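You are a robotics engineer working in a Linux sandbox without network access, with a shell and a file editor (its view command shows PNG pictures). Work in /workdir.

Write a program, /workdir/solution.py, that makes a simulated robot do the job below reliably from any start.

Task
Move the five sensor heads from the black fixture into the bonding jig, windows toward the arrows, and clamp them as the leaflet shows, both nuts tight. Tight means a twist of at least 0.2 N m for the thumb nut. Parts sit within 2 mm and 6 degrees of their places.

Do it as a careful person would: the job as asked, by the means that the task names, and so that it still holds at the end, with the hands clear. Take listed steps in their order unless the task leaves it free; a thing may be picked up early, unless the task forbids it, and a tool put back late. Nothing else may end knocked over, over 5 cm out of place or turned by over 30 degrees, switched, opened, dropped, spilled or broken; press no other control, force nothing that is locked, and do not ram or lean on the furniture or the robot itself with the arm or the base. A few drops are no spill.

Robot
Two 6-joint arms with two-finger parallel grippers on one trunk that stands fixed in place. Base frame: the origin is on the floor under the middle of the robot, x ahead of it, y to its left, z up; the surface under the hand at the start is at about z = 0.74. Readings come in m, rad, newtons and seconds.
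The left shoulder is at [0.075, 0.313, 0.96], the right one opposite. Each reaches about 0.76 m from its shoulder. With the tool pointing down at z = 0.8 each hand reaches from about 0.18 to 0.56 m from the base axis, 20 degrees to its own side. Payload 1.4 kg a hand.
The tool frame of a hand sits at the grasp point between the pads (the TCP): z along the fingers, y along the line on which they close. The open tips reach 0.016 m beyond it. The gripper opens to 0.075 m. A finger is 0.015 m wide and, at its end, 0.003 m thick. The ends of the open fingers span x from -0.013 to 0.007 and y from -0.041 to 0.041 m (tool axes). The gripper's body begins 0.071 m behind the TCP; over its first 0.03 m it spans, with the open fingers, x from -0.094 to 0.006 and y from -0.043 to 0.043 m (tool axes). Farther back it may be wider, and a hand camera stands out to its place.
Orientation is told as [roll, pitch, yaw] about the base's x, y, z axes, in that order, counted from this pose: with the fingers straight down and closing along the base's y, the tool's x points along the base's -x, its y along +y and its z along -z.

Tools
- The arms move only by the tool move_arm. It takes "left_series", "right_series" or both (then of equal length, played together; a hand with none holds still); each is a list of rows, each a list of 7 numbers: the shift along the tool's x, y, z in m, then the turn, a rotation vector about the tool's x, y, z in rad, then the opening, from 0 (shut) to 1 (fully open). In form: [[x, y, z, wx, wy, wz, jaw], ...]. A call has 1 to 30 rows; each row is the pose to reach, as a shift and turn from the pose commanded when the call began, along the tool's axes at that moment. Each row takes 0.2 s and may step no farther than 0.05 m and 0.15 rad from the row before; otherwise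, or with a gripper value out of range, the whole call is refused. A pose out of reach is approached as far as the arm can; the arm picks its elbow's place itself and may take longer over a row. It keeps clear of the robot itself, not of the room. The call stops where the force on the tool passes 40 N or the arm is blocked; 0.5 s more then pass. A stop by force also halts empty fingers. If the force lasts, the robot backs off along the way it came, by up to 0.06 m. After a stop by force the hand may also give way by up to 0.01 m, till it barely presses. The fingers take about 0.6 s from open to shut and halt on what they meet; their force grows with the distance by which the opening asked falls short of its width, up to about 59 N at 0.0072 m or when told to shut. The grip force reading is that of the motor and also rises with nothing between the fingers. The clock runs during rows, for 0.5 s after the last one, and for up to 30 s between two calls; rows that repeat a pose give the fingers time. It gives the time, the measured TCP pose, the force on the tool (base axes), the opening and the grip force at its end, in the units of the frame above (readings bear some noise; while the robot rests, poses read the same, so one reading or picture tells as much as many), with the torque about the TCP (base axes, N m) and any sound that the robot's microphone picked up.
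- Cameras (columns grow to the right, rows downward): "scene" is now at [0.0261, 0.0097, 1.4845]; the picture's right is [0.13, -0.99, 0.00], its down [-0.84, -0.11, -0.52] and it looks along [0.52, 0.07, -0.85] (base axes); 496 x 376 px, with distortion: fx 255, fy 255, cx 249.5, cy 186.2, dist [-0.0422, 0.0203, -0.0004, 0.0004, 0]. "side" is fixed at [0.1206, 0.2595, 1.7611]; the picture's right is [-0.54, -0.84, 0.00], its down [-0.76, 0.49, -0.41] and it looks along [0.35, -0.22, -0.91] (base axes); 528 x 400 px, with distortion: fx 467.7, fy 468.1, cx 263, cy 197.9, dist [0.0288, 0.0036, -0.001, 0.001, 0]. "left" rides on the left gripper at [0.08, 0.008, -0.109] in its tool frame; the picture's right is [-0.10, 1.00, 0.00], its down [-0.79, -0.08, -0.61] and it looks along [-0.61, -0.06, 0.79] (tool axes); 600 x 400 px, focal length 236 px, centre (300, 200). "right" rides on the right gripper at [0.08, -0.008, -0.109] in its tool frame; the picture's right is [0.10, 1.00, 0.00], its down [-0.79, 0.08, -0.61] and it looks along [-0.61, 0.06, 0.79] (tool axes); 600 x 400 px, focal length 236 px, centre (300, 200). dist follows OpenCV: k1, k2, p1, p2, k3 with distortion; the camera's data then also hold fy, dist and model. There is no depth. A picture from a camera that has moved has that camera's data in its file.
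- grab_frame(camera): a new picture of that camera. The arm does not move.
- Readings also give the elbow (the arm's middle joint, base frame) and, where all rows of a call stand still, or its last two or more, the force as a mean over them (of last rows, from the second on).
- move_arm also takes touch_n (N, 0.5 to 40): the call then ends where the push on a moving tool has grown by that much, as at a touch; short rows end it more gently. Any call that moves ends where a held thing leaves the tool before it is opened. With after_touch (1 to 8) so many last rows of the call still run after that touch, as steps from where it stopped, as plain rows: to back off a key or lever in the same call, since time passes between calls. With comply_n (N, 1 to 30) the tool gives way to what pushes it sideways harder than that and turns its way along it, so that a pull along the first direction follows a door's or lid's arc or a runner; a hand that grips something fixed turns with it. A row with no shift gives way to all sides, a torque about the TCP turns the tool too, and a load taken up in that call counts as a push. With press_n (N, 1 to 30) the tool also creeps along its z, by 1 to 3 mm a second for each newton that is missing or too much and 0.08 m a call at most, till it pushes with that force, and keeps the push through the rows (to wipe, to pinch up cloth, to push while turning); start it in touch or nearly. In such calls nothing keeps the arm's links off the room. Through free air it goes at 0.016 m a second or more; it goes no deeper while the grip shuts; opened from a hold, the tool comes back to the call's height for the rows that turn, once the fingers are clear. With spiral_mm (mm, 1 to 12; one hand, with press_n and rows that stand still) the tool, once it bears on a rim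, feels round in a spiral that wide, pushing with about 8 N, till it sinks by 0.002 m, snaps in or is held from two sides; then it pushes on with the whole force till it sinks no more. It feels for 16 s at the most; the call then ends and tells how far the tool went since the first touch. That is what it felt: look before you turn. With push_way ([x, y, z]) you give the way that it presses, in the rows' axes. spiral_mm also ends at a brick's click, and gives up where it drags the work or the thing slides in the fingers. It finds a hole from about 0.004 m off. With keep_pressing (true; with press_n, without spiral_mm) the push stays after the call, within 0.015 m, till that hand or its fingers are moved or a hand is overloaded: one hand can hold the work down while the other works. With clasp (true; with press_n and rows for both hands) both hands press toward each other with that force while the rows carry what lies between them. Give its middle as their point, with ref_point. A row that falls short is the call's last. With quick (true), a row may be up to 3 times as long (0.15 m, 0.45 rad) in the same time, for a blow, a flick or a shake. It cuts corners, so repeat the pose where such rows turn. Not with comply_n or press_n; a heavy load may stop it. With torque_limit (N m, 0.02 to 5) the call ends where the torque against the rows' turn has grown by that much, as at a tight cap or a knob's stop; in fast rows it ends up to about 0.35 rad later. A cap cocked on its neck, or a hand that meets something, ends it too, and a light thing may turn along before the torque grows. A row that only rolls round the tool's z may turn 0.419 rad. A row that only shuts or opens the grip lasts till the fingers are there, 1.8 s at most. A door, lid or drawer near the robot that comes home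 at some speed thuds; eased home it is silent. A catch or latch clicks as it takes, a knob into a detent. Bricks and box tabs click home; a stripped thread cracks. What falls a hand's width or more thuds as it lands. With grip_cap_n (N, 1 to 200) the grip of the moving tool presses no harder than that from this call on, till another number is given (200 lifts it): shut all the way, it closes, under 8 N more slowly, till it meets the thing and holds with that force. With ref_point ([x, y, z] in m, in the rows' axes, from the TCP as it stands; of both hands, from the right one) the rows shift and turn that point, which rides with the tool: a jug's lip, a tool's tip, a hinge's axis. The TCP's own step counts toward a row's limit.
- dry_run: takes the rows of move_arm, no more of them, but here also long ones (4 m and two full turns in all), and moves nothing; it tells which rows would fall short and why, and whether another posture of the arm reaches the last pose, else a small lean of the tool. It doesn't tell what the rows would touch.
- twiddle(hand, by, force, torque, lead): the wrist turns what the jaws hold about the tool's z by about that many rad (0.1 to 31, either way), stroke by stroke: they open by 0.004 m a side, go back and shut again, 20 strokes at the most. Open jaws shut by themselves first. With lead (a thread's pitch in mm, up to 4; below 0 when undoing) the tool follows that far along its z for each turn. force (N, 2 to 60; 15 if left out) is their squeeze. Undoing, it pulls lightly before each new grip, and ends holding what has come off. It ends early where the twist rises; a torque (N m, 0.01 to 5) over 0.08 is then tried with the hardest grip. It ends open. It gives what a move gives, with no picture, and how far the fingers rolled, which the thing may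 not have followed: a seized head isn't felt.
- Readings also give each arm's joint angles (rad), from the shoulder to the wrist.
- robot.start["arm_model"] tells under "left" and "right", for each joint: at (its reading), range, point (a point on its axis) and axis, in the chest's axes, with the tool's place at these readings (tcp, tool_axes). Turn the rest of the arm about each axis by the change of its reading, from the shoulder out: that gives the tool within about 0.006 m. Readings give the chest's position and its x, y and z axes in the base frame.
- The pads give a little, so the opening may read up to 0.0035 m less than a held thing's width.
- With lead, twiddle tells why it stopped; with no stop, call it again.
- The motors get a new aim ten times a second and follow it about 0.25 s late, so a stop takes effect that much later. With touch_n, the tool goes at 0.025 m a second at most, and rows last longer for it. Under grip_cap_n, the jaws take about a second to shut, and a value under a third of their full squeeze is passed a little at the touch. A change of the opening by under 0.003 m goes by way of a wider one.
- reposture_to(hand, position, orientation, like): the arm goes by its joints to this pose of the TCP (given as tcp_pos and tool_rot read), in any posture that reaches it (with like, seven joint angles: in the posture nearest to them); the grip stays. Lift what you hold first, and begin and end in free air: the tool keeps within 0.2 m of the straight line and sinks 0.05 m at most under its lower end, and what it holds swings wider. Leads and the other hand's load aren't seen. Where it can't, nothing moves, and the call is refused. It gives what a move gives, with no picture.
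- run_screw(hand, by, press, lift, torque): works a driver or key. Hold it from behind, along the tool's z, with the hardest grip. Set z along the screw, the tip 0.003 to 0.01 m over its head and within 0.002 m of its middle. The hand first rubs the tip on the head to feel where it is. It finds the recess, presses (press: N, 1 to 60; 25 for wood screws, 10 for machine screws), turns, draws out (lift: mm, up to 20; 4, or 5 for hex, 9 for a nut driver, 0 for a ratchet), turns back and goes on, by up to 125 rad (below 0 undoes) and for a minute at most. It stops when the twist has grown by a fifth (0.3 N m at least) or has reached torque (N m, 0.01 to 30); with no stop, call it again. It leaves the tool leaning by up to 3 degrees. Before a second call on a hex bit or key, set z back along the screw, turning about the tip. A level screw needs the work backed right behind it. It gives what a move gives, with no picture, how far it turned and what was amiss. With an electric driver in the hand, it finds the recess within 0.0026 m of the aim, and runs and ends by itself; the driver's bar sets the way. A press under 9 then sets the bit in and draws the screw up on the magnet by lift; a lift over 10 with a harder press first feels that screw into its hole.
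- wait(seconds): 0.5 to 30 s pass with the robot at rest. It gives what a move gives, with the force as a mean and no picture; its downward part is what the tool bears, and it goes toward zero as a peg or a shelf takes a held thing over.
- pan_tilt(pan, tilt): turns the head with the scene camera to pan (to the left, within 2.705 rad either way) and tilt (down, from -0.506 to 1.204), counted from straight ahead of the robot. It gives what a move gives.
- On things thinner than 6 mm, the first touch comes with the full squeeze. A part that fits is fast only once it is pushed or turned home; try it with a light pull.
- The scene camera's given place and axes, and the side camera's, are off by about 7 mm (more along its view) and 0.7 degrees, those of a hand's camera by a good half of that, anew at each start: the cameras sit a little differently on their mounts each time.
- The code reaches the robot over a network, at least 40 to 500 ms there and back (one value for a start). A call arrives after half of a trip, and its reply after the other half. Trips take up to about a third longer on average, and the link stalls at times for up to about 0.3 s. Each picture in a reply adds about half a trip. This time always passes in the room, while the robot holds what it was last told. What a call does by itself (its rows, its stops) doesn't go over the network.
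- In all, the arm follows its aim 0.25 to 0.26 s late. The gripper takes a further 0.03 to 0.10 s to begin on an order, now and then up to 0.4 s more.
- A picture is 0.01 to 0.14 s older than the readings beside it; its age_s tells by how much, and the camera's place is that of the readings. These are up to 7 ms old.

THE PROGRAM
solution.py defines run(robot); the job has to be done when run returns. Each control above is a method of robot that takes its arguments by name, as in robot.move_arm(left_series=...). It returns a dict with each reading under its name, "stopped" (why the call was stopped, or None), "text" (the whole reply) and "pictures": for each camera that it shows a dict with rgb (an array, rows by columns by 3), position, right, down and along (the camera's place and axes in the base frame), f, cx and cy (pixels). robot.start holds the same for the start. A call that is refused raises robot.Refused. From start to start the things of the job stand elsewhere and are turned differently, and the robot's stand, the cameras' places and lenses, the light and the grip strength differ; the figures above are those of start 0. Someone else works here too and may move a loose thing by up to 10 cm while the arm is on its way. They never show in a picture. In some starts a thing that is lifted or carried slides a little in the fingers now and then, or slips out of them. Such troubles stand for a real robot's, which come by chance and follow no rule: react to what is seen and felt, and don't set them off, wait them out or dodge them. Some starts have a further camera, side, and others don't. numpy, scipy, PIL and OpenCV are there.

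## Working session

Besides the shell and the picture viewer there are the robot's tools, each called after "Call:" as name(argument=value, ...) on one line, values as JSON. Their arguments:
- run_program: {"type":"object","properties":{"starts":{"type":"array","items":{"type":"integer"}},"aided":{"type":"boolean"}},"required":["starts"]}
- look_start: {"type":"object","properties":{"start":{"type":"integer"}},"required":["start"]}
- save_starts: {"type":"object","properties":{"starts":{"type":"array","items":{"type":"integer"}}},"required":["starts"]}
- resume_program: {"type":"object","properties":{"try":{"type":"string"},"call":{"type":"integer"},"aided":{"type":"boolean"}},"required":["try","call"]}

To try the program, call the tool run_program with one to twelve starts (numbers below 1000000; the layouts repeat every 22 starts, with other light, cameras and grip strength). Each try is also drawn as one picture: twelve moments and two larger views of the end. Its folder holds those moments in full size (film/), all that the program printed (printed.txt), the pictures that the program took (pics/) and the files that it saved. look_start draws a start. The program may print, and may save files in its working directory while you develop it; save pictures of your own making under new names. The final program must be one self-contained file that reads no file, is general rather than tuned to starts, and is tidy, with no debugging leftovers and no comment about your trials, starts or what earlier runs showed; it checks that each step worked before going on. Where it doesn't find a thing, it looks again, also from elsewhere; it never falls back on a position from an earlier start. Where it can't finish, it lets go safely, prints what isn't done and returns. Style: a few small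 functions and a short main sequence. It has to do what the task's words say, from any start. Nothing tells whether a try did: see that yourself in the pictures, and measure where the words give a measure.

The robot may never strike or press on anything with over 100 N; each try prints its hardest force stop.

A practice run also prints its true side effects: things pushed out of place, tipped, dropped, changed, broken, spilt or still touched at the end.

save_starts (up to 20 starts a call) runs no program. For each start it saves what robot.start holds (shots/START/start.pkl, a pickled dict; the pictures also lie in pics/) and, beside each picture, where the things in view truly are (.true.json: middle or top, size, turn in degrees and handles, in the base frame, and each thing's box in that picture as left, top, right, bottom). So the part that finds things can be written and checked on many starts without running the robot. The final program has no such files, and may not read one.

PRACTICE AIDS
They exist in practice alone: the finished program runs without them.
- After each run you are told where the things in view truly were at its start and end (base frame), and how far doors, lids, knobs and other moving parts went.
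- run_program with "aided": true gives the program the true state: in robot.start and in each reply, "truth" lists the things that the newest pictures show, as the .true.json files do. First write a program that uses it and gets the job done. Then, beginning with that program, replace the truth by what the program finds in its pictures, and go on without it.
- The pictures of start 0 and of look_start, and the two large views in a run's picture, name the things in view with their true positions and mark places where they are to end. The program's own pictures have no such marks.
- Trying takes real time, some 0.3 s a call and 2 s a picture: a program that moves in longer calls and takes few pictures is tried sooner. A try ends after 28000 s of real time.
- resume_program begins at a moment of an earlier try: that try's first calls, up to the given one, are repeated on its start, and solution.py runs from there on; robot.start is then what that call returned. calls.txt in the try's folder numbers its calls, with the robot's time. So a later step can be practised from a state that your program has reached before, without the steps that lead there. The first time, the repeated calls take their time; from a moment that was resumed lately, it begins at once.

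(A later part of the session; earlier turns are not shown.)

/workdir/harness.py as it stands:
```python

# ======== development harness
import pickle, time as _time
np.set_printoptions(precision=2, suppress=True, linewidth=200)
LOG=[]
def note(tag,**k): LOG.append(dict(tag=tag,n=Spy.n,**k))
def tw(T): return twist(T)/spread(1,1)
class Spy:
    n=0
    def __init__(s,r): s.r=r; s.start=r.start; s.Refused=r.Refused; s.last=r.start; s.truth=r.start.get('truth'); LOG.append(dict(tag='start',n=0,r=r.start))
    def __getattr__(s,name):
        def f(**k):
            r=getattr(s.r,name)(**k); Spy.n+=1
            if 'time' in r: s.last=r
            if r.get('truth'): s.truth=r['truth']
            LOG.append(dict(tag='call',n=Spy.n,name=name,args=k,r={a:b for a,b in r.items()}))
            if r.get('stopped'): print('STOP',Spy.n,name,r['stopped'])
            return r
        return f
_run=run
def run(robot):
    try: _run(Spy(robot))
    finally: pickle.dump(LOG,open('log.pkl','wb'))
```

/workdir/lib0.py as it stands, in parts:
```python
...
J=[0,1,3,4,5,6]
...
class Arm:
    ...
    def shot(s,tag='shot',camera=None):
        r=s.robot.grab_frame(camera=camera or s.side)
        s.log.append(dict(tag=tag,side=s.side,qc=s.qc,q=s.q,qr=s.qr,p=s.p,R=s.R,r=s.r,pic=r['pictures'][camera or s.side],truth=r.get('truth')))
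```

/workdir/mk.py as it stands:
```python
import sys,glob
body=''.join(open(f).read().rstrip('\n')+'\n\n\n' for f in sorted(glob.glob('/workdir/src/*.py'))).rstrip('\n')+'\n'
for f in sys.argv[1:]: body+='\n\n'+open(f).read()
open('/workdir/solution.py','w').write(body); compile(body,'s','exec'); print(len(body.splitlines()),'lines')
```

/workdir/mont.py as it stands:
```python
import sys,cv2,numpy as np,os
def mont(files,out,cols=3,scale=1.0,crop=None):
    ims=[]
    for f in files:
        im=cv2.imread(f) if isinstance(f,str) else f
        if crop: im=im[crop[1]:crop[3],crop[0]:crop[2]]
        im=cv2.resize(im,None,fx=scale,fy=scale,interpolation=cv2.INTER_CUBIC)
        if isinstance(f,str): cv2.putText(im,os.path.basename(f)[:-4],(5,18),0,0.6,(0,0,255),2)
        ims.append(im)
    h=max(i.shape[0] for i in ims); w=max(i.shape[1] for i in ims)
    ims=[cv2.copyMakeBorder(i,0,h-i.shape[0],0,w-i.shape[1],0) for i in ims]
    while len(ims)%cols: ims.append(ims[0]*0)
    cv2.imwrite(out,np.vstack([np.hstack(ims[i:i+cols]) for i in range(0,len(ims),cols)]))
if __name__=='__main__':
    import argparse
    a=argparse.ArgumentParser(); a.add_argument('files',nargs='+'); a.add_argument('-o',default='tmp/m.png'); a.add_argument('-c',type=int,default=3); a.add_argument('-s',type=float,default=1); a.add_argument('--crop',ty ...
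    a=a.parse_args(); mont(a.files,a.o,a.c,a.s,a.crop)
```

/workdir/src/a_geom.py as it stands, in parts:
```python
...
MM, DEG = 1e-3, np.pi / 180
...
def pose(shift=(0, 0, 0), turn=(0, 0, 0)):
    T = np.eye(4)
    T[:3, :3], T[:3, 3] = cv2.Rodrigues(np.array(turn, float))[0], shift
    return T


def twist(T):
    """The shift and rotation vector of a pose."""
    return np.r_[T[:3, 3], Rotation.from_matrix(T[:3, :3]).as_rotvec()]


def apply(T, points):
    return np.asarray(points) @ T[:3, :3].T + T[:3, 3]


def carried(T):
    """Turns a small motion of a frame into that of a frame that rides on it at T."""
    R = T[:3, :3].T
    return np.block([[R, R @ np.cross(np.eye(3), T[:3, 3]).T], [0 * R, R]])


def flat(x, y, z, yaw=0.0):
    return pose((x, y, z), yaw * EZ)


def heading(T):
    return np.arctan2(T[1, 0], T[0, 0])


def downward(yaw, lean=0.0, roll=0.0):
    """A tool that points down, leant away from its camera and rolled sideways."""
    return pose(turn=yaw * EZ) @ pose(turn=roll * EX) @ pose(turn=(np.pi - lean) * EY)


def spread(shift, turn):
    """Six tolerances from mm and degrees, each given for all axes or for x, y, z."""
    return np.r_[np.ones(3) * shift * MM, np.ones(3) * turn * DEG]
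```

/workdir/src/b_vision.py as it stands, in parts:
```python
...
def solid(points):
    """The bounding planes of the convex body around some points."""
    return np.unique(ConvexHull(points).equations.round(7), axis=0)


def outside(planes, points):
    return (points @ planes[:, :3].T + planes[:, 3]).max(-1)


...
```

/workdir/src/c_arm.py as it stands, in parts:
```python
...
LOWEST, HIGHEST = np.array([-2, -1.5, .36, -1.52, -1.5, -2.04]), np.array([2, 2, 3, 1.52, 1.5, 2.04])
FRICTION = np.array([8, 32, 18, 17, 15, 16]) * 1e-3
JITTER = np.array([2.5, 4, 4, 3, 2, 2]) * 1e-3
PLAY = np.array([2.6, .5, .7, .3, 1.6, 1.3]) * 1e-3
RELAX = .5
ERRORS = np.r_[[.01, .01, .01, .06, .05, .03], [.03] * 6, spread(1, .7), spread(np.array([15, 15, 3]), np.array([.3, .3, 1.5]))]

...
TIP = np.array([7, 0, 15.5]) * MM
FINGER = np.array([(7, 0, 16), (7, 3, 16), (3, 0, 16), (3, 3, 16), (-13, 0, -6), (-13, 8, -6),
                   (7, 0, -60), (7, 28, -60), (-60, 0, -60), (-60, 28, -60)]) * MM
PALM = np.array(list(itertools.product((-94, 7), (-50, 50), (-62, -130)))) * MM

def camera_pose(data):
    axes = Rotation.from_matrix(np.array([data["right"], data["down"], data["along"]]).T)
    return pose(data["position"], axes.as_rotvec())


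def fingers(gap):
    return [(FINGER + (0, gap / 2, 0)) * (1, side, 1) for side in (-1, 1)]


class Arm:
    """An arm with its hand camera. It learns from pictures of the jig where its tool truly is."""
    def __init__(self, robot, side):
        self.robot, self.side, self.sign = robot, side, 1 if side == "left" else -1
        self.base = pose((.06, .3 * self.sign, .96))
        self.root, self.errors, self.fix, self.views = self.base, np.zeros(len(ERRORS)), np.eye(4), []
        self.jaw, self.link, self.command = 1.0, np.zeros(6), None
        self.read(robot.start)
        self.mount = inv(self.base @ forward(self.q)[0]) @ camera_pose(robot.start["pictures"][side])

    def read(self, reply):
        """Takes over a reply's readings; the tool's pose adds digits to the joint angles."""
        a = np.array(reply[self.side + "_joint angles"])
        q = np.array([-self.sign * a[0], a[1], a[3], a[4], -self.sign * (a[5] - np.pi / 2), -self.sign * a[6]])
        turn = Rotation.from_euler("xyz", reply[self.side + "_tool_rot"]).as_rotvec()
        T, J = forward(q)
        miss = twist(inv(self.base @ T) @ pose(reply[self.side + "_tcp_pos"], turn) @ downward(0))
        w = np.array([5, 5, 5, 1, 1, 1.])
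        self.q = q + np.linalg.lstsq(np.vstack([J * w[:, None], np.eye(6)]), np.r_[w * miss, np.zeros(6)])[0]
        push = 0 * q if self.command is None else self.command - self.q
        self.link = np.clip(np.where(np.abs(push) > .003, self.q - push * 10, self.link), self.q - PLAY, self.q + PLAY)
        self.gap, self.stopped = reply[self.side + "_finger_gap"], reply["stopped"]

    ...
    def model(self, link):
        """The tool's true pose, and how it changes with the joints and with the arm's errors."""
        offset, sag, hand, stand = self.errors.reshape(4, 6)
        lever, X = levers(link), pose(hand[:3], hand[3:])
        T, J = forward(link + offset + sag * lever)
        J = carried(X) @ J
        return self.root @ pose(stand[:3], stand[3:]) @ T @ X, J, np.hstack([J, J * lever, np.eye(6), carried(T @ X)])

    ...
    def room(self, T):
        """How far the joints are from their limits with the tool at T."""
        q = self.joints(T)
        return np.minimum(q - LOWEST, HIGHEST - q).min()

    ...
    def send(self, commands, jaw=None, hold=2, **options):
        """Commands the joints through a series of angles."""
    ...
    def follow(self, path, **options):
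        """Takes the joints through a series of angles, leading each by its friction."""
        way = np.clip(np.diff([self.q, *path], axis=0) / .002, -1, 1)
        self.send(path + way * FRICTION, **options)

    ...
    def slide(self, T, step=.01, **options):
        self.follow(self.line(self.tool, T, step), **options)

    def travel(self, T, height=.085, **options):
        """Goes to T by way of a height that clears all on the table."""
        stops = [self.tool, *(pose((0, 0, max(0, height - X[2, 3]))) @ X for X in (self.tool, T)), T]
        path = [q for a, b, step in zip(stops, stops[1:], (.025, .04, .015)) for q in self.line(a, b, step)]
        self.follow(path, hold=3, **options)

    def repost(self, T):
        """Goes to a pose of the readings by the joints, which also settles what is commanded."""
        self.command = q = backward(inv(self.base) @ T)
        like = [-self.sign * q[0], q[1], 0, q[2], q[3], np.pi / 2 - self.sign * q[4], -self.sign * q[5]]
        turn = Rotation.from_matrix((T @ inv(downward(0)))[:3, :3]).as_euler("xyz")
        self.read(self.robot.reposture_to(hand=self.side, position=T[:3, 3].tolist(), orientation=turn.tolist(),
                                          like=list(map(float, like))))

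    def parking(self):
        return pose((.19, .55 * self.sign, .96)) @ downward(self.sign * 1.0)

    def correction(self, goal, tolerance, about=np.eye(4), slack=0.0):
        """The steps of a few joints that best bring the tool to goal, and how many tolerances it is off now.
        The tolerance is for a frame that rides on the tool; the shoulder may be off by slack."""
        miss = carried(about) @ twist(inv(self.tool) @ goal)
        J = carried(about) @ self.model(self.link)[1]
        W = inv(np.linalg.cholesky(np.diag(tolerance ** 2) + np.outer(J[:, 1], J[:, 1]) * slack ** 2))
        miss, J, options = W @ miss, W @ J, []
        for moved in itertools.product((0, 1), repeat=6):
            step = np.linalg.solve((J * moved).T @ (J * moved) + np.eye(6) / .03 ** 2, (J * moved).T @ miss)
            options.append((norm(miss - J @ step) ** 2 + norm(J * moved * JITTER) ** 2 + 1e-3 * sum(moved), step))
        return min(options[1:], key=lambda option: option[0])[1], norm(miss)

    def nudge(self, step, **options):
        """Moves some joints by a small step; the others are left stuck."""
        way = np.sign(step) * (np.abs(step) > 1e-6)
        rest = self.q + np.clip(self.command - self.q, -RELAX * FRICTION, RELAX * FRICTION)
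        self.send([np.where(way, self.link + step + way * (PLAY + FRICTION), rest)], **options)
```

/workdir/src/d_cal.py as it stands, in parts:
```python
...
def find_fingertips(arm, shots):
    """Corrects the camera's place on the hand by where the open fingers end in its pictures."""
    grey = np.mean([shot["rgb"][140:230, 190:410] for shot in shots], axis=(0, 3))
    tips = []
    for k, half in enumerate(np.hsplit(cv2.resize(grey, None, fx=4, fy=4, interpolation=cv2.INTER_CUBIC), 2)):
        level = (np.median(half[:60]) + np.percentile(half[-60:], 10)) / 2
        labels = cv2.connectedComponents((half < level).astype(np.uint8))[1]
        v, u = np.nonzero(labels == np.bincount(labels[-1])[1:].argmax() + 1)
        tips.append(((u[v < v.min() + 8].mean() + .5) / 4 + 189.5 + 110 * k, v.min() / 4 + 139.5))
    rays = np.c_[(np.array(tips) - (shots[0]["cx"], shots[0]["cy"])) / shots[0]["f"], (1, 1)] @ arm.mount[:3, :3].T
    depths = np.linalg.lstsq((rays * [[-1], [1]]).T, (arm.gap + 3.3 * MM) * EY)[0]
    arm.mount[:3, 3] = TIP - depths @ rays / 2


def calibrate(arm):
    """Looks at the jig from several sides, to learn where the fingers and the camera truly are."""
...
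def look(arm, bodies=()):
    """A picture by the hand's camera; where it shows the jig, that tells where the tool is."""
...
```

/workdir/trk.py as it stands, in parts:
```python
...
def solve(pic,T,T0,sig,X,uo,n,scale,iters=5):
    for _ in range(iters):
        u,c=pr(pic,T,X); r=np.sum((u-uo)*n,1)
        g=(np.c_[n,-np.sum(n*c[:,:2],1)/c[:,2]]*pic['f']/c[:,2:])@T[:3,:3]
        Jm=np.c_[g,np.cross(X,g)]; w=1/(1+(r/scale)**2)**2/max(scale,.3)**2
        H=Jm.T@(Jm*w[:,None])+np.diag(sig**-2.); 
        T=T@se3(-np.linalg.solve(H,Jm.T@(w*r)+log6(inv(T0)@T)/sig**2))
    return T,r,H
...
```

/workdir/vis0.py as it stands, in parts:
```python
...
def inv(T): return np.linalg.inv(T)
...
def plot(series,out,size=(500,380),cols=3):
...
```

View /workdir/tmp/a.png

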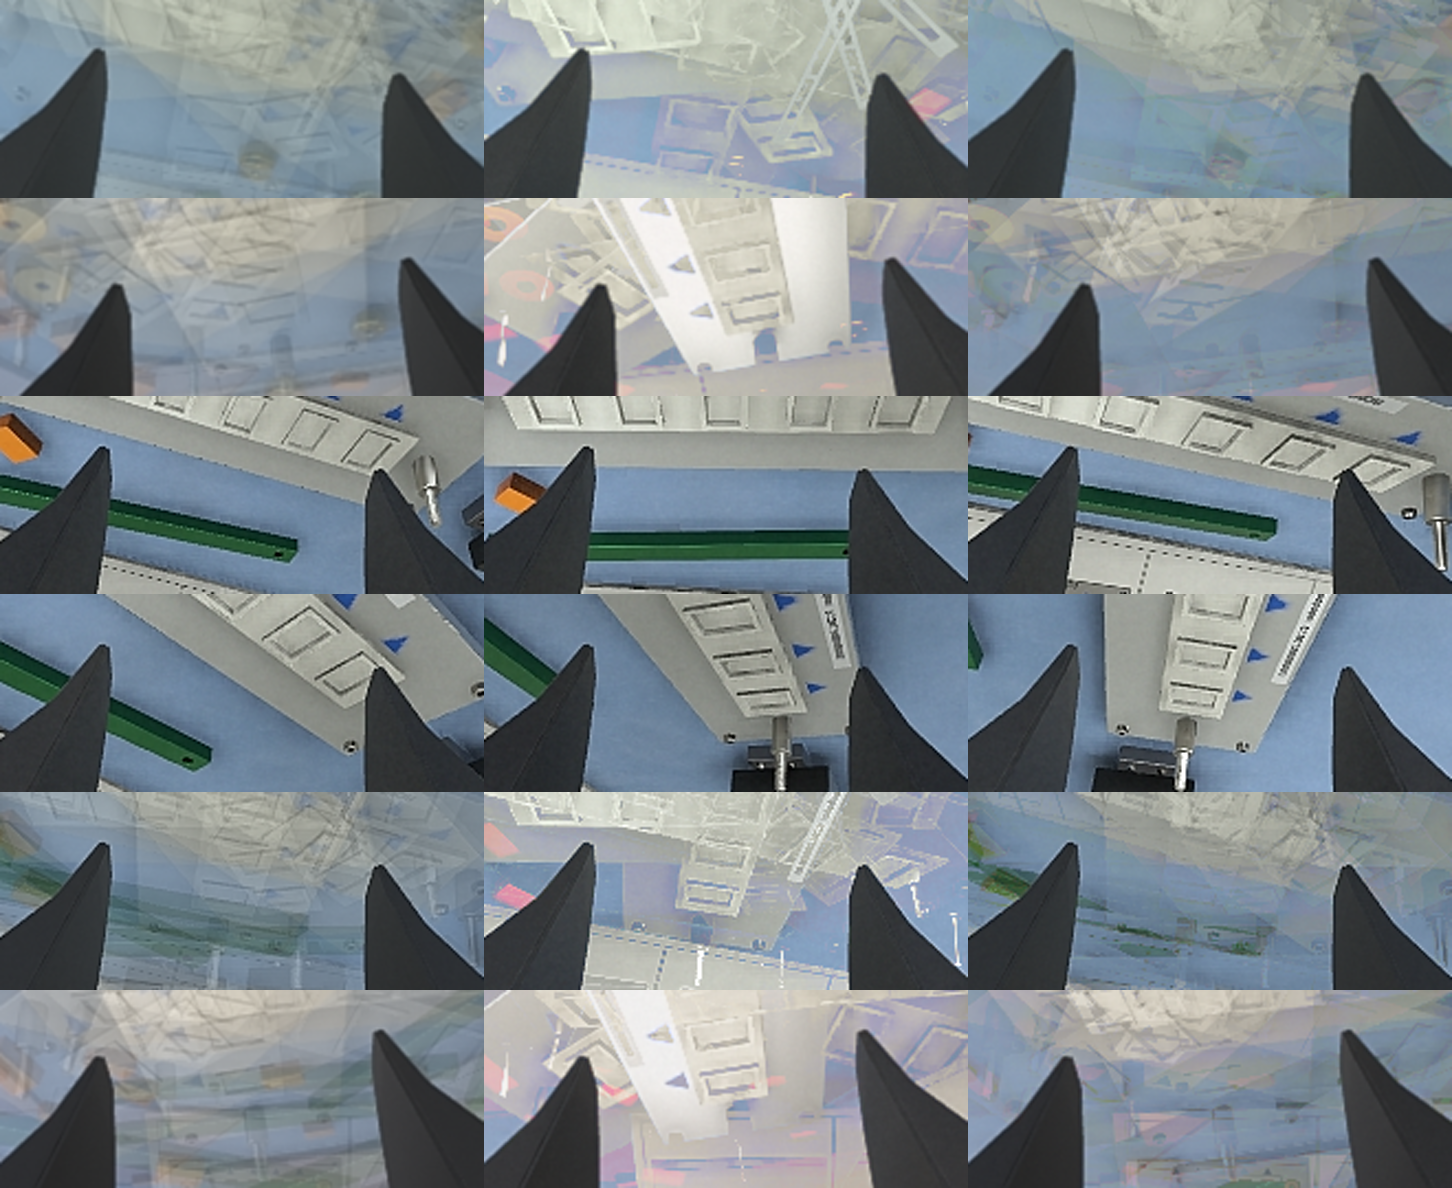

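```bash
cd /workdir && python3 - <<'EOF'
import re
s=open('src/c_arm.py').read()
s=s.replace('''FRICTION = np.array([8, 32, 18, 17, 15, 16]) * 1e-3
JITTER = np.array([2.5, 4, 4, 3, 2, 2]) * 1e-3
PLAY = np.array([2.6, .5, .7, .3, 1.6, 1.3]) * 1e-3
RELAX = .5
''','''BIAS = np.array([0, -6, -5, 0, -2, 0]) * 1e-3
FRICTION = np.array([8, 28, 16, 17, 14, 16]) * 1e-3
JITTER = np.array([2, 2.5, 2, 1.2, 1.2, 1.2]) * 1e-3
PLAY = np.array([2.6, .5, .7, .3, 1.6, 1.3]) * 1e-3
''')
s=s.replace('''FINGER = np.array([(7, 0, 16), (7, 3, 16), (3, 0, 16), (3, 3, 16), (-13, 0, -6), (-13, 8, -6),
                   (7, 0, -60), (7, 28, -60), (-60, 0, -60), (-60, 28, -60)]) * MM''','''FINGER = np.array([(x, y, z) for z, back, thick in ((16, -4, 3), (0, -20, 7), (-22, -45, 15), (-60, -94, 26))
                   for x in (back, 7) for y in (0, thick)]) * MM''')
s=s.replace('''        self.jaw, self.link, self.command = 1.0, np.zeros(6), None
''','''        self.jaw, self.command, self.stiction = 1.0, None, np.outer((1, 1), FRICTION + .007)
''')
s=s.replace('''        push = 0 * q if self.command is None else self.command - self.q
        self.link = np.clip(np.where(np.abs(push) > .003, self.q - push * 10, self.link), self.q - PLAY, self.q + PLAY)
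''','''        push = 0 if self.command is None else self.command - self.q - BIAS
        self.link = self.q - PLAY * np.clip(push / FRICTION, -1, 1)
''')
s=s.replace("self.send(path + way * FRICTION, **options)","self.send(path + BIAS + way * FRICTION, **options)")
s=s[:s.index('    def nudge')]+'''    def nudge(self, step):
        """Moves some joints by a small step, in short taps that just break their friction."""
        goal, joints = self.link + step, np.arange(6)
        for _ in range(4):
            before = self.link
            miss = (goal - before) * (np.abs(step) > 1e-6)
            way = np.sign(miss) * (np.abs(miss) > .7 * JITTER)
            if not way.any():
                break
            side = (way > 0).astype(int), joints
            self.send([before + BIAS + way * (self.stiction[side] + tap(miss)), before + BIAS + way ** 2 * miss], hold=0)
            note('tap',miss=miss,way=way,amp=self.stiction[side] + tap(miss),moved=self.link-before)
            self.stiction[side] += way ** 2 * np.clip(tap(miss) - tap((way * (self.link - before)).clip(0)), -.008, .008) / 2
'''
s=s.replace('''def camera_pose''','''def tap(step):
    """How far beyond its friction a joint is tapped to move it by step."""
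    return np.abs(step) + np.sqrt(np.abs(step) * .006)


def camera_pose''')
open('src/c_arm.py','w').write(s)
s=open('src/d_cal.py').read()
s=s.replace('''    grey = np.mean([shot["rgb"][140:230, 190:410] for shot in shots], axis=(0, 3))''','''    grey = np.max([shot["rgb"][140:230, 190:410] for shot in shots], axis=(0, 3)).astype(float)''')
s=s.replace("level = (np.median(half[:60]) + np.percentile(half[-60:], 10)) / 2","level = .45 * np.percentile(half[:60], 25) + .55 * np.percentile(half[-60:], 10)")
open('src/d_cal.py','w').write(s)
EOF
cat > tmp/r5.py <<'EOF'
exec(open('dv.py').read())
class R: pass
for s in (0,12):
    LOG=pickle.load(open(f'runs/008_start{s}/log.pkl','rb')); r=R(); r.start=LOG[0]['r']
    for side in ('right','left'):
        P=[l['r']['pictures'][side] for l in LOG if l['tag']=='call' and l['name']=='grab_frame' and l['args']['camera']==side]
        for k in (P[:6],P[:3],P[3:6]):
            a=Arm(r,side); find_fingertips(a,k); print(s,side,a.mount[:3,3]*1000)
EOF
python3 tmp/r5.py
cat > probes_setup.py <<'EOF'
def setup(robot,sides=('right','left')):
    H=np.array([t['centre'] for t in robot.start['truth'] if t['name']=='sensor head'])
    jig=flat(np.median(H[:,0])-.02,H[:,1].max()-.363,.752)
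    arms=[Arm(robot,s) for s in('left','right')]
    for a in arms: a.repost(a.parking()); a.root=inv(jig)@a.base
    for a in arms[::-1]:
        if a.side in sides:
            calibrate(a); print(a.side,len(a.views),a.mount[:3,3]*1000)
            if a.side=='right': a.travel(inv(jig)@a.parking())
    return jig,arms
EOF
cat > probes_p6.py <<'EOF'
def run(robot):
    jig,(L,R)=setup(robot,['left'])
    rng=np.random.default_rng(0); part=pose((0,0,.012))@inv(downward(0,.42))
    for t in range(10):
        G=pose((0,.036*rng.integers(0,3),.04))@downward(0,rng.uniform(.35,.5)); ms=[]; n0=Spy.n
        L.travel(pose((rng.uniform(-.1,-.05),rng.uniform(0,.1),.09))@downward(0,.3),jaw=.013)
        L.travel(G); look(L); arr=tw(inv(L.tool)@G)
        for i in range(8):
            step,m=L.correction(G,spread(.3,np.array([1,1,.7])),part,.003); ms.append(m)
            if m<1: break
            l0=L.link; t0=L.tool; q0=L.q; c0=L.command; L.nudge(step); t1=L.tool; look(L)
            note('nudge',step=step,l0=l0,l1=L.link,q0=q0,q=L.q,c0=c0,c=L.command,t0=t0,t1=t1,t2=L.tool,J=L.model(L.link)[1])
        n1=Spy.n; l0=L.link; t0=L.tool; c0=L.command; q0=L.q; step=np.array([0,.014,0,0,0,0]); L.send([L.link+BIAS+np.array([0,.028,0,0,0,0])+step*k for k in (.3,.65,1)]); t1=L.tool; look(L)
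        note('down',step=step,l0=l0,l1=L.link,q0=q0,q=L.q,c0=c0,c=L.command,t0=t0,t1=t1,t2=L.tool,J=L.model(L.link)[1])
        print('arr',arr.round(1),np.array(ms).round(1),n1-n0,'down',((L.link-l0)*1000).round(1))
    print(L.stiction*1000)
EOF
python3 mk.py probes_setup.py probes_p6.py harness.py
```

```text
0 right [  73.95   -8.91 -102.11]
0 right [  74.04   -8.91 -101.99]
0 right [  74.09   -8.94 -102.07]
0 left [  79.59    2.49 -104.16]
0 left [  79.58    2.46 -104.28]
0 left [  79.65    2.47 -104.25]
12 right [  80.04   -7.14 -111.93]
12 right [  79.95   -7.15 -111.92]
12 right [  80.07   -7.14 -111.97]
12 left [  76.75    8.58 -111.19]
12 left [  76.82    8.53 -111.15]
12 left [  76.84    8.59 -111.2 ]
547 lines
```

Call:
run_program(starts=[0,12], aided=true)

```text
start 0: the program ran to its end; ended at 257 s after 207 calls; force stops 0; side effects: none; picture: runs/011_start0/film.png
truly, at the start (base frame, m): sensor head middle [0.52, 0.363, 0.779], turned -90.0 degrees; pressure pad middle [0.369, -0.23, 0.745], turned -71.0 degrees; sensor head middle [0.52, 0.324, 0.779], turned -90.0 degrees; pressure pad middle [0.394, -0.082, 0.745], turned 91.0 degrees; sensor head middle [0.52, 0.285, 0.779], turned -90.0 degrees; pressure pad middle [0.405, 0.021, 0.745], turned -106.0 degrees; sensor head middle [0.52, 0.246, 0.779], turned -90.0 degrees; pressure pad middle [0.658, -0.19, 0.745], turned 4.0 degrees; sensor head middle [0.52, 0.207, 0.779], turned -90.0 degrees; pressure pad middle [0.402, -0.14, 0.745], turned -145.0 degrees; clamp bar middle [0.625, 0.264, 0.745], turned 75.0 degrees; thumb nut middle [0.638, 0.033, 0.747], turned 29.0 degrees; thumb nut middle [0.406, -0.027, 0.747], turned -137.0 degrees; kitting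 tray middle [0.505, -0.305, 0.744], turned -90.0 degrees
truly, at the end (base frame, m): sensor head middle [0.52, 0.363, 0.779], turned -90.0 degrees; pressure pad middle [0.369, -0.23, 0.745], turned -71.0 degrees; sensor head middle [0.52, 0.324, 0.779], turned -90.0 degrees; pressure pad middle [0.394, -0.082, 0.745], turned 91.0 degrees; sensor head middle [0.52, 0.285, 0.779], turned -90.0 degrees; pressure pad middle [0.405, 0.021, 0.745], turned -106.0 degrees; sensor head middle [0.52, 0.246, 0.779], turned -90.0 degrees; pressure pad middle [0.658, -0.19, 0.745], turned 4.0 degrees; sensor head middle [0.52, 0.207, 0.779], turned -90.0 degrees; pressure pad middle [0.402, -0.14, 0.745], turned -145.0 degrees; clamp bar middle [0.625, 0.264, 0.745], turned 75.0 degrees; thumb nut middle [0.638, 0.033, 0.747], turned 29.0 degrees; thumb nut middle [0.406, -0.027, 0.747], turned -137.0 degrees; leaflet middle [0.802, -0.044, 0.873], turned -87.0 degrees; kitting tray middle [0.505, -0.305, 0.744], turned -90.0 degrees
left 6 [  79.61    2.45 -104.33]
arr [ 2.7  0.6  3.4 -0.1  0.3  0.9] [3.1 5.1 0.4] 13 down [ 0.1 11.1 -0.3  0.5  0.5  2.2]
arr [ 0.2  0.1  0.1 -0.7 -0.2  0.5] [1.1 0.8] 6 down [ 1.2  3.   0.4 -0.  -1.   1.5]
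arr [-1.4  5.8  1.8 -0.9  0.2  0.7] [20.6  1.6  1.2  1.3  1.3  1.4  1.4  1.5] 20 down [ 0.4  9.7  0.5  0.7 -1.1 -0.9]
arr [ 5.9 -3.5  1.8  0.5  0.9  1.2] [19.5  4.   2.2  1.5  1.4  1.5  1.7  2.2] 37 down [-1.8 10.9 -0.5  1.9 -1.5 -0.2]
arr [ 2.6  1.1  1.6 -0.3  0.1  1.1] [4.6 0.9] 8 down [-1.   7.1 -0.9  1.1 -1.4 -0.2]
arr [ 3.   0.6 -0.4 -0.1  0.3  1. ] [8.8 2.  1.2 1. ] 18 down [-0.3 14.8 -1.9  2.4 -0.3 -0. ]
arr [ 1.7 -0.3  0.6 -0.6 -0.1 -0.1] [3.7 3.8 1.3 1.3 1.3 1.2 1.2 1.4] 22 down [ 0.2  1.7  1.7 -0.7  0.1  0.8]
arr [ 1.7 -0.6  2.  -0.7 -0.1 -0.1] [3.8 1.3 1.3 1.2 1.1 1.  1.  1. ] 18 down [-0.5  0.1  1.7 -0.4 -2.  -0.5]
arr [ 0.1  3.1  3.9 -0.6 -0.1  0.8] [12.2  3.6  0.9] 13 down [-0.6 10.3 -1.9  1.  -0.8  0. ]
arr [ 1.6  0.5  1.8 -0.   0.5  0.8] [2.1 1.6 1.8 1.2 0.8] 18 down [-1.  13.1 -0.4  0.   0.1 -0.4]
[[15.   47.78 23.   26.58 23.29 22.89]
 [15.   45.59 23.   18.45 23.71 22.74]]

start 12: the program ran to its end; ended at 260 s after 212 calls; force stops 0; side effects: none; picture: runs/011_start12/film.png
truly, at the start (base frame, m): sensor head middle [0.52, 0.413, 0.779], turned -90.0 degrees; pressure pad middle [0.361, 0.028, 0.745], turned 15.0 degrees; sensor head middle [0.52, 0.374, 0.779], turned -90.0 degrees; pressure pad middle [0.582, -0.062, 0.745], turned -137.0 degrees; sensor head middle [0.52, 0.335, 0.779], turned -90.0 degrees; pressure pad middle [0.575, -0.346, 0.749], turned -150.0 degrees; sensor head middle [0.52, 0.296, 0.779], turned -90.0 degrees; pressure pad middle [0.673, -0.153, 0.745], turned -138.0 degrees; sensor head middle [0.52, 0.257, 0.779], turned -90.0 degrees; pressure pad middle [0.365, -0.083, 0.745], turned 21.0 degrees; clamp bar middle [0.631, 0.018, 0.745], turned -87.0 degrees; thumb nut middle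 [0.304, -0.155, 0.747], turned 136.0 degrees; thumb nut middle [0.463, -0.437, 0.747], turned -81.0 degrees; kitting tray middle [0.526, -0.263, 0.744], turned -90.0 degrees
truly, at the end (base frame, m): sensor head middle [0.52, 0.413, 0.779], turned -90.0 degrees; pressure pad middle [0.361, 0.028, 0.745], turned 15.0 degrees; sensor head middle [0.52, 0.374, 0.779], turned -90.0 degrees; pressure pad middle [0.582, -0.062, 0.745], turned -137.0 degrees; sensor head middle [0.52, 0.335, 0.779], turned -90.0 degrees; pressure pad middle [0.575, -0.346, 0.749], turned -150.0 degrees; sensor head middle [0.52, 0.296, 0.779], turned -90.0 degrees; pressure pad middle [0.673, -0.153, 0.745], turned -138.0 degrees; sensor head middle [0.52, 0.257, 0.779], turned -90.0 degrees; pressure pad middle [0.365, -0.083, 0.745], turned 21.0 degrees; clamp bar middle [0.631, 0.018, 0.745], turned -87.0 degrees; thumb nut middle [0.304, -0.155, 0.747], turned 136.0 degrees; thumb nut middle [0.463, -0.437, 0.747], turned -81.0 degrees; leaflet middle [0.799, 0.118, 0.873], turned -94.0 degrees; kitting tray middle [0.526, -0.263, 0.744], turned -90.0 degrees
left 6 [  76.85    8.52 -111.36]
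arr [ 1.7 -0.9  1.1  0.2  0.4  1. ] [4.8 1.2 0.7] 11 down [ 2.1  5.  -1.7  1.8 -0.6  0.8]
arr [ 1.2  1.6  1.6 -0.7 -0.1 -0.2] [5.  0.7] 8 down [ 0.9  6.1 -1.3  2.3 -0.6  0.6]
arr [ 0.5  4.   1.8 -0.6  0.1  0.5] [13.1  2.4  0.9] 13 down [ 0.   7.3 -1.1  2.2 -1.3  1.6]
arr [ 3.5 -3.8  0.6  0.6  0.6  1.4] [16.7  1.7  1.3  1.3  1.3  1.3  1.3  1.3] 17 down [ 2.   4.6 -1.4  2.2  0.5  1.4]
arr [ 2.2 -1.7  0.5  0.1  0.1  1. ] [8.1 1.8 1.3 1.4 1.4 1.4 1.4 1.2] 19 down [ 1.9  6.3 -2.3  3.  -0.5  1.8]
arr [ 2.3 -3.6  0.1  0.2  0.3  1.3] [14.2  2.4  1.7  1.8  1.7  1.8  1.7  1.8] 24 down [-0.6  6.  -2.4  3.3 -0.3  0.3]
arr [ 1.1 -1.1  0.3 -0.5 -0.1 -0.2] [4.2 1.  1.2 1.3 1.2 1.3 1.5 1.3] 26 down [-0.4 13.8 -3.5  3.8 -1.2  1.6]
arr [ 1.3  2.   1.6 -0.5 -0.1 -0.7] [6.  2.5 1.1 1.  1.1 1.1 1.2 1.3] 23 down [ 0.3  6.9 -2.8  2.  -0.8  0.5]
arr [ 1.1  2.7  1.6 -0.4  0.1  0.7] [8.3 1.4 1.3 1.4 1.1 1.2 0.8] 22 down [-0.9 11.3 -1.7  2.5 -1.8  0.6]
arr [ 2.1 -1.7  0.7  0.5  0.5  1. ] [8.1 1.8 1.1 0.7] 15 down [ 1.3  5.9 -1.8  2.9 -0.5 -0.4]
[[15.   42.94 23.   20.43 18.53 23.9 ]
 [15.   44.94 23.   25.45 24.97 24.49]]
```

```bash
cd /workdir && cat > tmp/r6.py <<'EOF'
exec(open('dv.py').read())
from vis0 import plot
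S=[]
LOGS=[pickle.load(open(f'runs/011_start{s}/log.pkl','rb')) for s in (0,12)]
for j in (1,3,4,5):
    sets=[];s2=[]
    for LOG in LOGS:
        T=[l for l in LOG if l['tag']=='tap' and l['way'][j]!=0]
        sets.append((np.array([abs(l['miss'][j]) for l in T])*1000,np.array([l['moved'][j]*l['way'][j] for l in T])*1000))
        s2.append((np.array([l['amp'][j]*l['way'][j] for l in T])*1000,np.array([l['moved'][j] for l in T])*1000))
    S+=[(f'J{j+1} asked-moved',sets),(f'J{j+1} amp-moved',s2)]
plot(S,'tmp/a.png',(400,300),4)
part=pose((0,0,.012))@inv(downward(0,.42))
for LOG in LOGS:
    for tag in('nudge','down'):
        N=[l for l in LOG if l['tag']==tag]
        e=np.array([tw(inv(l['t1']@part)@l['t2']@part) for l in N]); print(tag,'vision-model',e.mean(0),e.std(0))
    for l in N:
        d=twist(inv(l['t0'])@l['t2']); J=l['J']; k=np.linalg.lstsq(J[:3,1:2],d[:3])[0]
        print('   ',k*1000,(carried(part)@(d-J[:,1]*k))/spread(1,1))
EOF
python3 tmp/r6.py
```

```text
nudge vision-model [-0.1078 -0.068  -0.0317  0.0096  0.0058 -0.0177] [0.3874 0.5823 0.1782 0.0585 0.0317 0.101 ]
down vision-model [ 0.1787 -0.1113  0.2442 -0.057  -0.0245  0.022 ] [0.1759 0.3728 0.238  0.0381 0.0369 0.0505]
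    [10.0202] [ 0.0084 -0.0369 -0.0093  0.0355 -0.004   0.0096]
    [2.699] [ 0.003   0.0586  0.0039 -0.0046  0.0458  0.0142]
    [9.1476] [-0.0488 -0.013   0.0135  0.0339 -0.0068  0.0181]
    [11.6232] [-0.0421 -0.0753 -0.006   0.0362  0.0014  0.0039]
    [6.3365] [ 0.0003 -0.0209 -0.0044  0.0052  0.0027  0.0119]
    [13.5023] [-0.0499 -0.0021  0.0102  0.021   0.0137  0.0062]
    [1.5718] [-0.0081  0.0097  0.0028  0.0083  0.0091 -0.0038]
    [0.321] [-0.0252  0.0392  0.0192 -0.017  -0.0334  0.0001]
    [8.931] [-0.0139 -0.092  -0.0102  0.023  -0.0243  0.0008]
    [12.2879] [-0.0335 -0.0674 -0.0089  0.0034  0.0436 -0.0024]
nudge vision-model [ 0.0011  0.0413  0.0487  0.0116  0.0029 -0.0094] [0.2417 0.4721 0.1366 0.0379 0.0294 0.0715]
down vision-model [-0.0841 -0.4908 -0.0876 -0.0646 -0.0369 -0.002 ] [0.2167 0.4753 0.1434 0.0427 0.0356 0.0607]
    [4.2016] [ 0.0249 -0.0657 -0.0131  0.0209 -0.028  -0.0009]
    [5.4244] [ 0.0349  0.0233 -0.0153 -0.0028  0.0406 -0.01  ]
    [6.9597] [-0.0718  0.044   0.0277  0.0436  0.0086  0.0297]
    [4.4724] [ 0.0454  0.0166 -0.0126 -0.0032  0.0277 -0.0001]
    [5.3864] [-0.0623 -0.006   0.0172  0.0646 -0.0222  0.0445]
    [5.4629] [-0.0204  0.0428  0.0091  0.0058  0.0242 -0.0119]
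    [12.1901] [ 0.0073  0.0637  0.0051 -0.0018  0.0281 -0.0202]
    [6.1116] [-0.0044 -0.0099 -0.001   0.0319 -0.0057  0.0324]
    [10.6917] [ 0.0057  0.0375 -0.0054  0.0148  0.0575 -0.0076]
    [5.0141] [-0.0746  0.0242  0.0207  0.0163  0.0202  0.0026]
```

View /workdir/tmp/a.png

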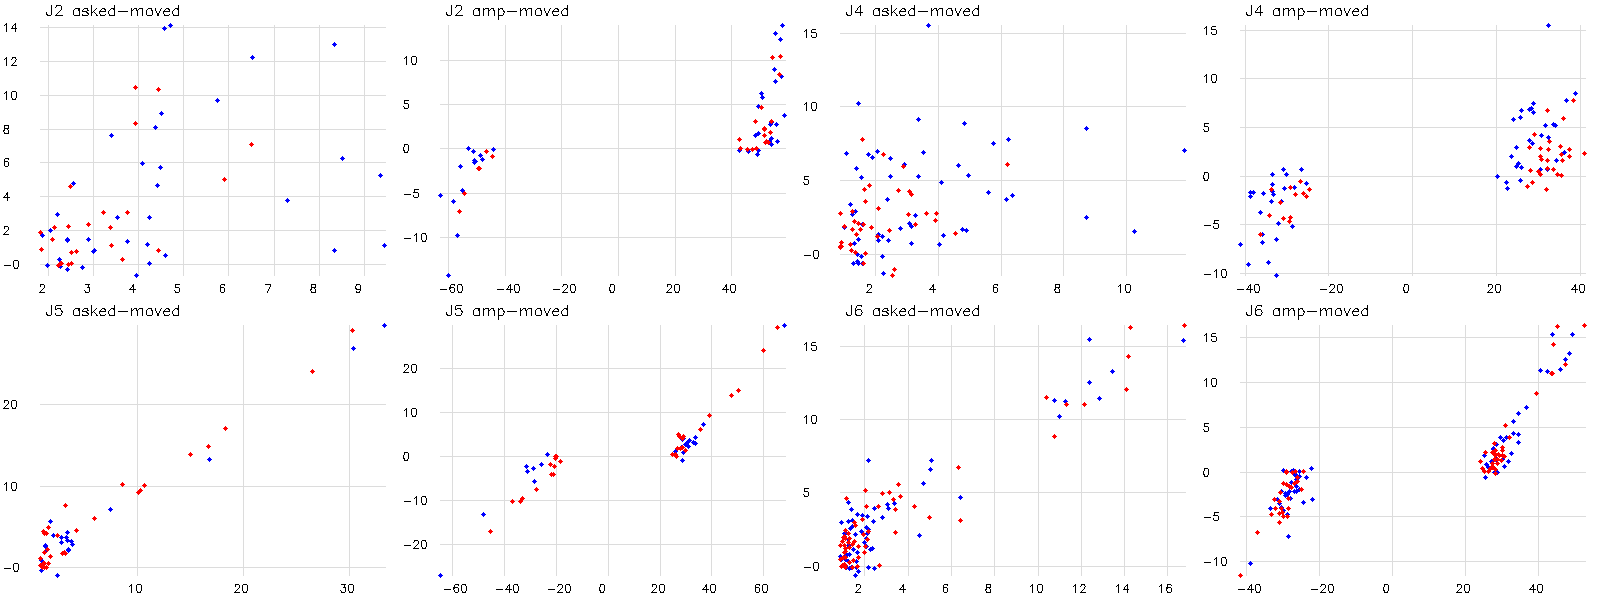

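```bash
cd /workdir && python3 - <<'EOF'
s=open('src/c_arm.py').read()
s=s[:s.index('    def correction')]+'''    def correction(self, goal, tolerance, about=np.eye(4), slack=0.0):
        """The joint steps that bring the tool to goal, by the wrist alone where that will do, and how many
        tolerances it is off now. These are for a frame that rides on the tool; the shoulder may be off by slack."""
        miss = carried(about) @ twist(inv(self.tool) @ goal)
        J = carried(about) @ self.model(self.link)[1]
        W = inv(np.linalg.cholesky(np.diag(tolerance ** 2) + np.outer(J[:, 1], J[:, 1]) * slack ** 2))
        miss, J = W @ miss, W @ J
        for moved in (0, 0, 0, 1, 1, 1), (0, 1, 0, 1, 1, 1), (1, 1, 1, 1, 1, 1):
            step = np.linalg.solve((J * moved).T @ (J * moved) + np.eye(6) / .3 ** 2, (J * moved).T @ miss)
            if norm(miss - J @ step) < .75:
                break
        return step, norm(miss)

    def nudge(self, step, taps=2):
        """Moves some joints by a small step, in short taps that just break their friction."""
        goal = self.link + step
        for least in (FINE, *[2 * FINE] * (taps - 1)):
            before = self.link
            way = np.sign(goal - before) * (np.abs(goal - before) > least) * (np.abs(step) > FINE)
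            if not way.any():
                break
            miss, side = (goal - before) * way, ((way > 0).astype(int), np.arange(6))
            self.send(before + BIAS + way * np.array([self.stiction[side] + tap(miss), miss]), hold=0)
            self.stiction[side] += np.clip(tap(miss) - tap((way * (self.link - before)).clip(0)), -.006, .006) / 2
'''
s=s.replace("JITTER = np.array([2, 2.5, 2, 1.2, 1.2, 1.2]) * 1e-3","STICTION = np.array([15, 44, 25, 24, 22, 23]) * 1e-3\nFINE = np.array([1.5, 1.5, 1.5, .9, .9, 2]) * 1e-3")
s=s.replace("np.outer((1, 1), FRICTION + .007)","np.outer((1, 1), STICTION)")
s=s.replace("return np.abs(step) + np.sqrt(np.abs(step) * .006)","return step + np.sqrt(step * .006)")
open('src/c_arm.py','w').write(s)
EOF
cat > probes_p7.py <<'EOF'
def grip_at(yaw,lean,roll=0.,low=3*MM):
    G=downward(yaw,lean,roll); G[:3,3]=-apply(G,np.array([3,0,13])*MM); G[2,3]+=low-apply(G,np.array([7,0,16])*MM)[2]; return G
def run(robot):
    jig,(L,R)=setup(robot)
    T0={}
    for t in robot.start['truth']:
        T0.setdefault(t['name'],[]).append(inv(jig)@flat(*t['centre'][:2],t['centre'][2]-t['size'][2]/2,t['yaw']*DEG))
    def views(a,P,tag,lst):
        for yaw,lean,up,jaw in lst:
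            T=flat(*P[:3,3])@pose((0,0,up))@grip_at(yaw,lean)
            if a.room(T)<.03: print('no room',tag,yaw,lean); continue
            a.travel(T,height=.07,jaw=jaw); p=look(a); note('view',what=tag,side=a.side,cam=p.camera,tool=a.tool,gap=a.gap,P=P)
    def grab(a,P,yaw,lean,w,tag):
        T=flat(*P[:3,3])@grip_at(yaw,lean)
        a.travel(pose((0,0,.012))@T,height=.07,jaw=w+.016); look(a)
        a.nudge(a.joints(T)-a.link,4); p=look(a); note('view',what=tag+' at',side=a.side,cam=p.camera,tool=a.tool,gap=a.gap,P=P)
        print(tag,'off',tw(inv(a.tool)@T))
        a.send([a.command],jaw=w-.004,hold=4); print('gap',a.gap,robot.last[a.side+'_finger_force'])
        p=look(a); note('view',what=tag+' shut',side=a.side,cam=p.camera,tool=a.tool,gap=a.gap,P=P)
        a.slide(pose((0,0,.03))@a.tool); p=look(a); note('view',what=tag+' up',side=a.side,cam=p.camera,tool=a.tool,gap=a.gap,P=P)
        return T
    def show(a,b,tag):
        X=inv(jig)@pose((.36,0,.97))@downward(-a.sign*1.2,1.3); print('room',a.room(X))
        a.travel(X,height=.15)
        for yaw,lean,d in((a.sign*1.3,.9,.11),(a.sign*1.3,1.25,.1)):
            T=downward(yaw,lean); T[:3,3]=apply(a.tool,np.array([3,0,13])*MM)-apply(T@b.mount,np.array([0,-.55,1])*d)
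            cloud=lambda Y: np.vstack([apply(Y,p) for p in (*fingers(.03),PALM)])
            print('room',b.room(T),'clear',min(outside(solid(apply(a.tool,p)),cloud(T)).min() for p in (*fingers(.03),PALM)))
            b.travel(pose(-T[:3,2]*.06)@T,height=.17,jaw=.03); b.slide(T); b.grab(); note('under',what=tag,side=b.side)
        b.slide(pose(-T[:3,2]*.08)@T); b.travel(inv(jig)@b.parking(),height=.17)
    def drop(a,T,w):
        a.travel(pose((0,0,.004))@T); a.nudge(a.joints(T)-a.link,3); a.send([a.command],jaw=w+.012,hold=4); a.slide(pose((0,0,.04))@a.tool)
    head=min(T0['sensor head'],key=lambda T:T[1,3])
    views(L,head,'head',[(-1.57,.1,.05,.075),(-1.57,.3,.012,.075),(0,.3,.02,.075),(.8,.3,.02,.075)])
    T=grab(L,head,-np.pi/2,.3,.013,'head'); drop(L,T,.013)
    bar=T0['clamp bar'][0]; end=bar@pose((.108*np.sign(bar[1,0])*-1,0,0))
    views(L,end,'bar',[(-.3,.7,.04,.075)])
    L.travel(inv(jig)@L.parking())
    pad=min(T0['pressure pad'],key=lambda T:norm(T[:2,3]-(-.12,-.1))); yaw=(heading(pad)-.4+np.pi/2)%np.pi-np.pi/2+.4
    views(R,pad,'pad',[(.5,.1,.05,.075),(.5,.5,.015,.075)])
    T=grab(R,pad,yaw,.35,.018,'pad'); show(R,L,'pad'); drop(R,T,.018)
    nut=min(T0['thumb nut'],key=lambda T:norm(T[:2,3]-(-.12,-.1)))
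    views(R,nut,'nut',[(.5,.1,.05,.075),(.5,.6,.015,.075)])
    T=grab(R,nut,.5,.3,.025,'nut'); show(R,L,'nut'); drop(R,T,.025)
EOF
python3 - <<'EOF'
import pickle
LOG=pickle.load(open('/workdir/runs/011_start0/log.pkl','rb'))
for t in LOG[0]['r']['truth'][:2]+LOG[0]['r']['truth'][-4:]: print(t)
EOF
python3 mk.py probes_setup.py probes_p7.py harness.py
```

```text
{'name': 'sensor head', 'centre': [0.52, 0.363, 0.779], 'size': [0.021, 0.013, 0.01], 'yaw': -90.0, 'tilt': 0, 'foot_top_z': [0.774, 0.784]}
{'name': 'pressure pad', 'centre': [0.369, -0.23, 0.745], 'size': [0.026, 0.018, 0.011], 'yaw': -71.0, 'tilt': 0, 'foot_top_z': [0.74, 0.751]}
{'name': 'clamp bar', 'centre': [0.625, 0.264, 0.745], 'size': [0.24, 0.018, 0.011], 'yaw': 75.0, 'tilt': 0, 'foot_top_z': [0.74, 0.751]}
{'name': 'thumb nut', 'centre': [0.638, 0.033, 0.747], 'size': [0.025, 0.025, 0.014], 'yaw': 29.0, 'tilt': 0, 'foot_top_z': [0.74, 0.754]}
{'name': 'thumb nut', 'centre': [0.406, -0.027, 0.747], 'size': [0.025, 0.025, 0.014], 'yaw': -137.0, 'tilt': 0, 'foot_top_z': [0.74, 0.754]}
{'name': 'kitting tray', 'centre': [0.505, -0.305, 0.744], 'size': [0.25, 0.14, 0.008], 'yaw': -90.0, 'tilt': 0, 'foot_top_z': [0.74, 0.748]}
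575 lines
```

Call:
run_program(starts=[0], aided=true)

```text
start 0: the program ran to its end; ended at 266 s after 124 calls; force stops 3, the hardest at 40 N; side effects: none; picture: runs/012_start0/film.png
truly, at the start (base frame, m): sensor head middle [0.52, 0.363, 0.779], turned -90.0 degrees; pressure pad middle [0.369, -0.23, 0.745], turned -71.0 degrees; sensor head middle [0.52, 0.324, 0.779], turned -90.0 degrees; pressure pad middle [0.394, -0.082, 0.745], turned 91.0 degrees; sensor head middle [0.52, 0.285, 0.779], turned -90.0 degrees; pressure pad middle [0.405, 0.021, 0.745], turned -106.0 degrees; sensor head middle [0.52, 0.246, 0.779], turned -90.0 degrees; pressure pad middle [0.658, -0.19, 0.745], turned 4.0 degrees; sensor head middle [0.52, 0.207, 0.779], turned -90.0 degrees; pressure pad middle [0.402, -0.14, 0.745], turned -145.0 degrees; clamp bar middle [0.625, 0.264, 0.745], turned 75.0 degrees; thumb nut middle [0.638, 0.033, 0.747], turned 29.0 degrees; thumb nut middle [0.406, -0.027, 0.747], turned -137.0 degrees; kitting tray middle [0.505, -0.305, 0.744], turned -90.0 degrees
truly, at the end (base frame, m): sensor head middle [0.52, 0.363, 0.779], turned -90.0 degrees; pressure pad middle [0.369, -0.23, 0.745], turned -71.0 degrees; sensor head middle [0.52, 0.324, 0.779], turned -90.0 degrees; pressure pad middle [0.387, -0.087, 0.745], turned 95.0 degrees; sensor head middle [0.52, 0.285, 0.779], turned -90.0 degrees; pressure pad middle [0.405, 0.021, 0.745], turned -106.0 degrees; sensor head middle [0.52, 0.246, 0.779], turned -90.0 degrees; pressure pad middle [0.658, -0.19, 0.745], turned 4.0 degrees; sensor head middle [0.52, 0.207, 0.779], turned -90.0 degrees; pressure pad middle [0.402, -0.14, 0.745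], turned -145.0 degrees; clamp bar middle [0.625, 0.264, 0.745], turned 75.0 degrees; thumb nut middle [0.638, 0.033, 0.747], turned 29.0 degrees; thumb nut middle [0.409, -0.039, 0.752], turned -155.0 degrees; kitting tray middle [0.505, -0.305, 0.744], turned -90.0 degrees; leaflet middle [0.802, -0.044, 0.873], turned -87.0 degrees
right 6 [  74.07   -8.88 -102.04]
left 6 [  79.59    2.44 -104.44]
STOP 40 move_arm stopped in row 2 (left hand): the force on the tool passed its limit at 40 N (the readings are from after the stop); the commanded pose is now the measured one
head off [-4.12  0.73 -0.19  0.29  0.28  0.1 ]
gap 0.0194 59.0
STOP 65 move_arm stopped in row 2 (right hand): the force on the tool passed its limit at 40 N (the readings are from after the stop); the commanded pose is now the measured one
pad off [-0.94 -0.09  0.33 -0.01 -0.05 -0.08]
gap 0.0175 23.3
room 0.5297734760146078
room 1.0029029631039839 clear 0.00023632378851271008
room 0.8063331374473819 clear 0.002271133358125267
nut off [ 0.3   0.51 -1.29  0.05  0.07 -0.22]
gap 0.0236 16.9
STOP 105 move_arm stopped in row 6 (right hand): the held thing left the tool; the commanded pose is now the measured one
room 0.5269680719631031
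room 1.0254304222805086 clear -0.0017240000452894422
room 0.790876351466085 clear 0.0012465844602264076
STOP 120 move_arm stopped in row 2 (right hand): the force on the tool passed its limit at 40 N (the readings are from after the stop); the commanded pose is now the measured one
```

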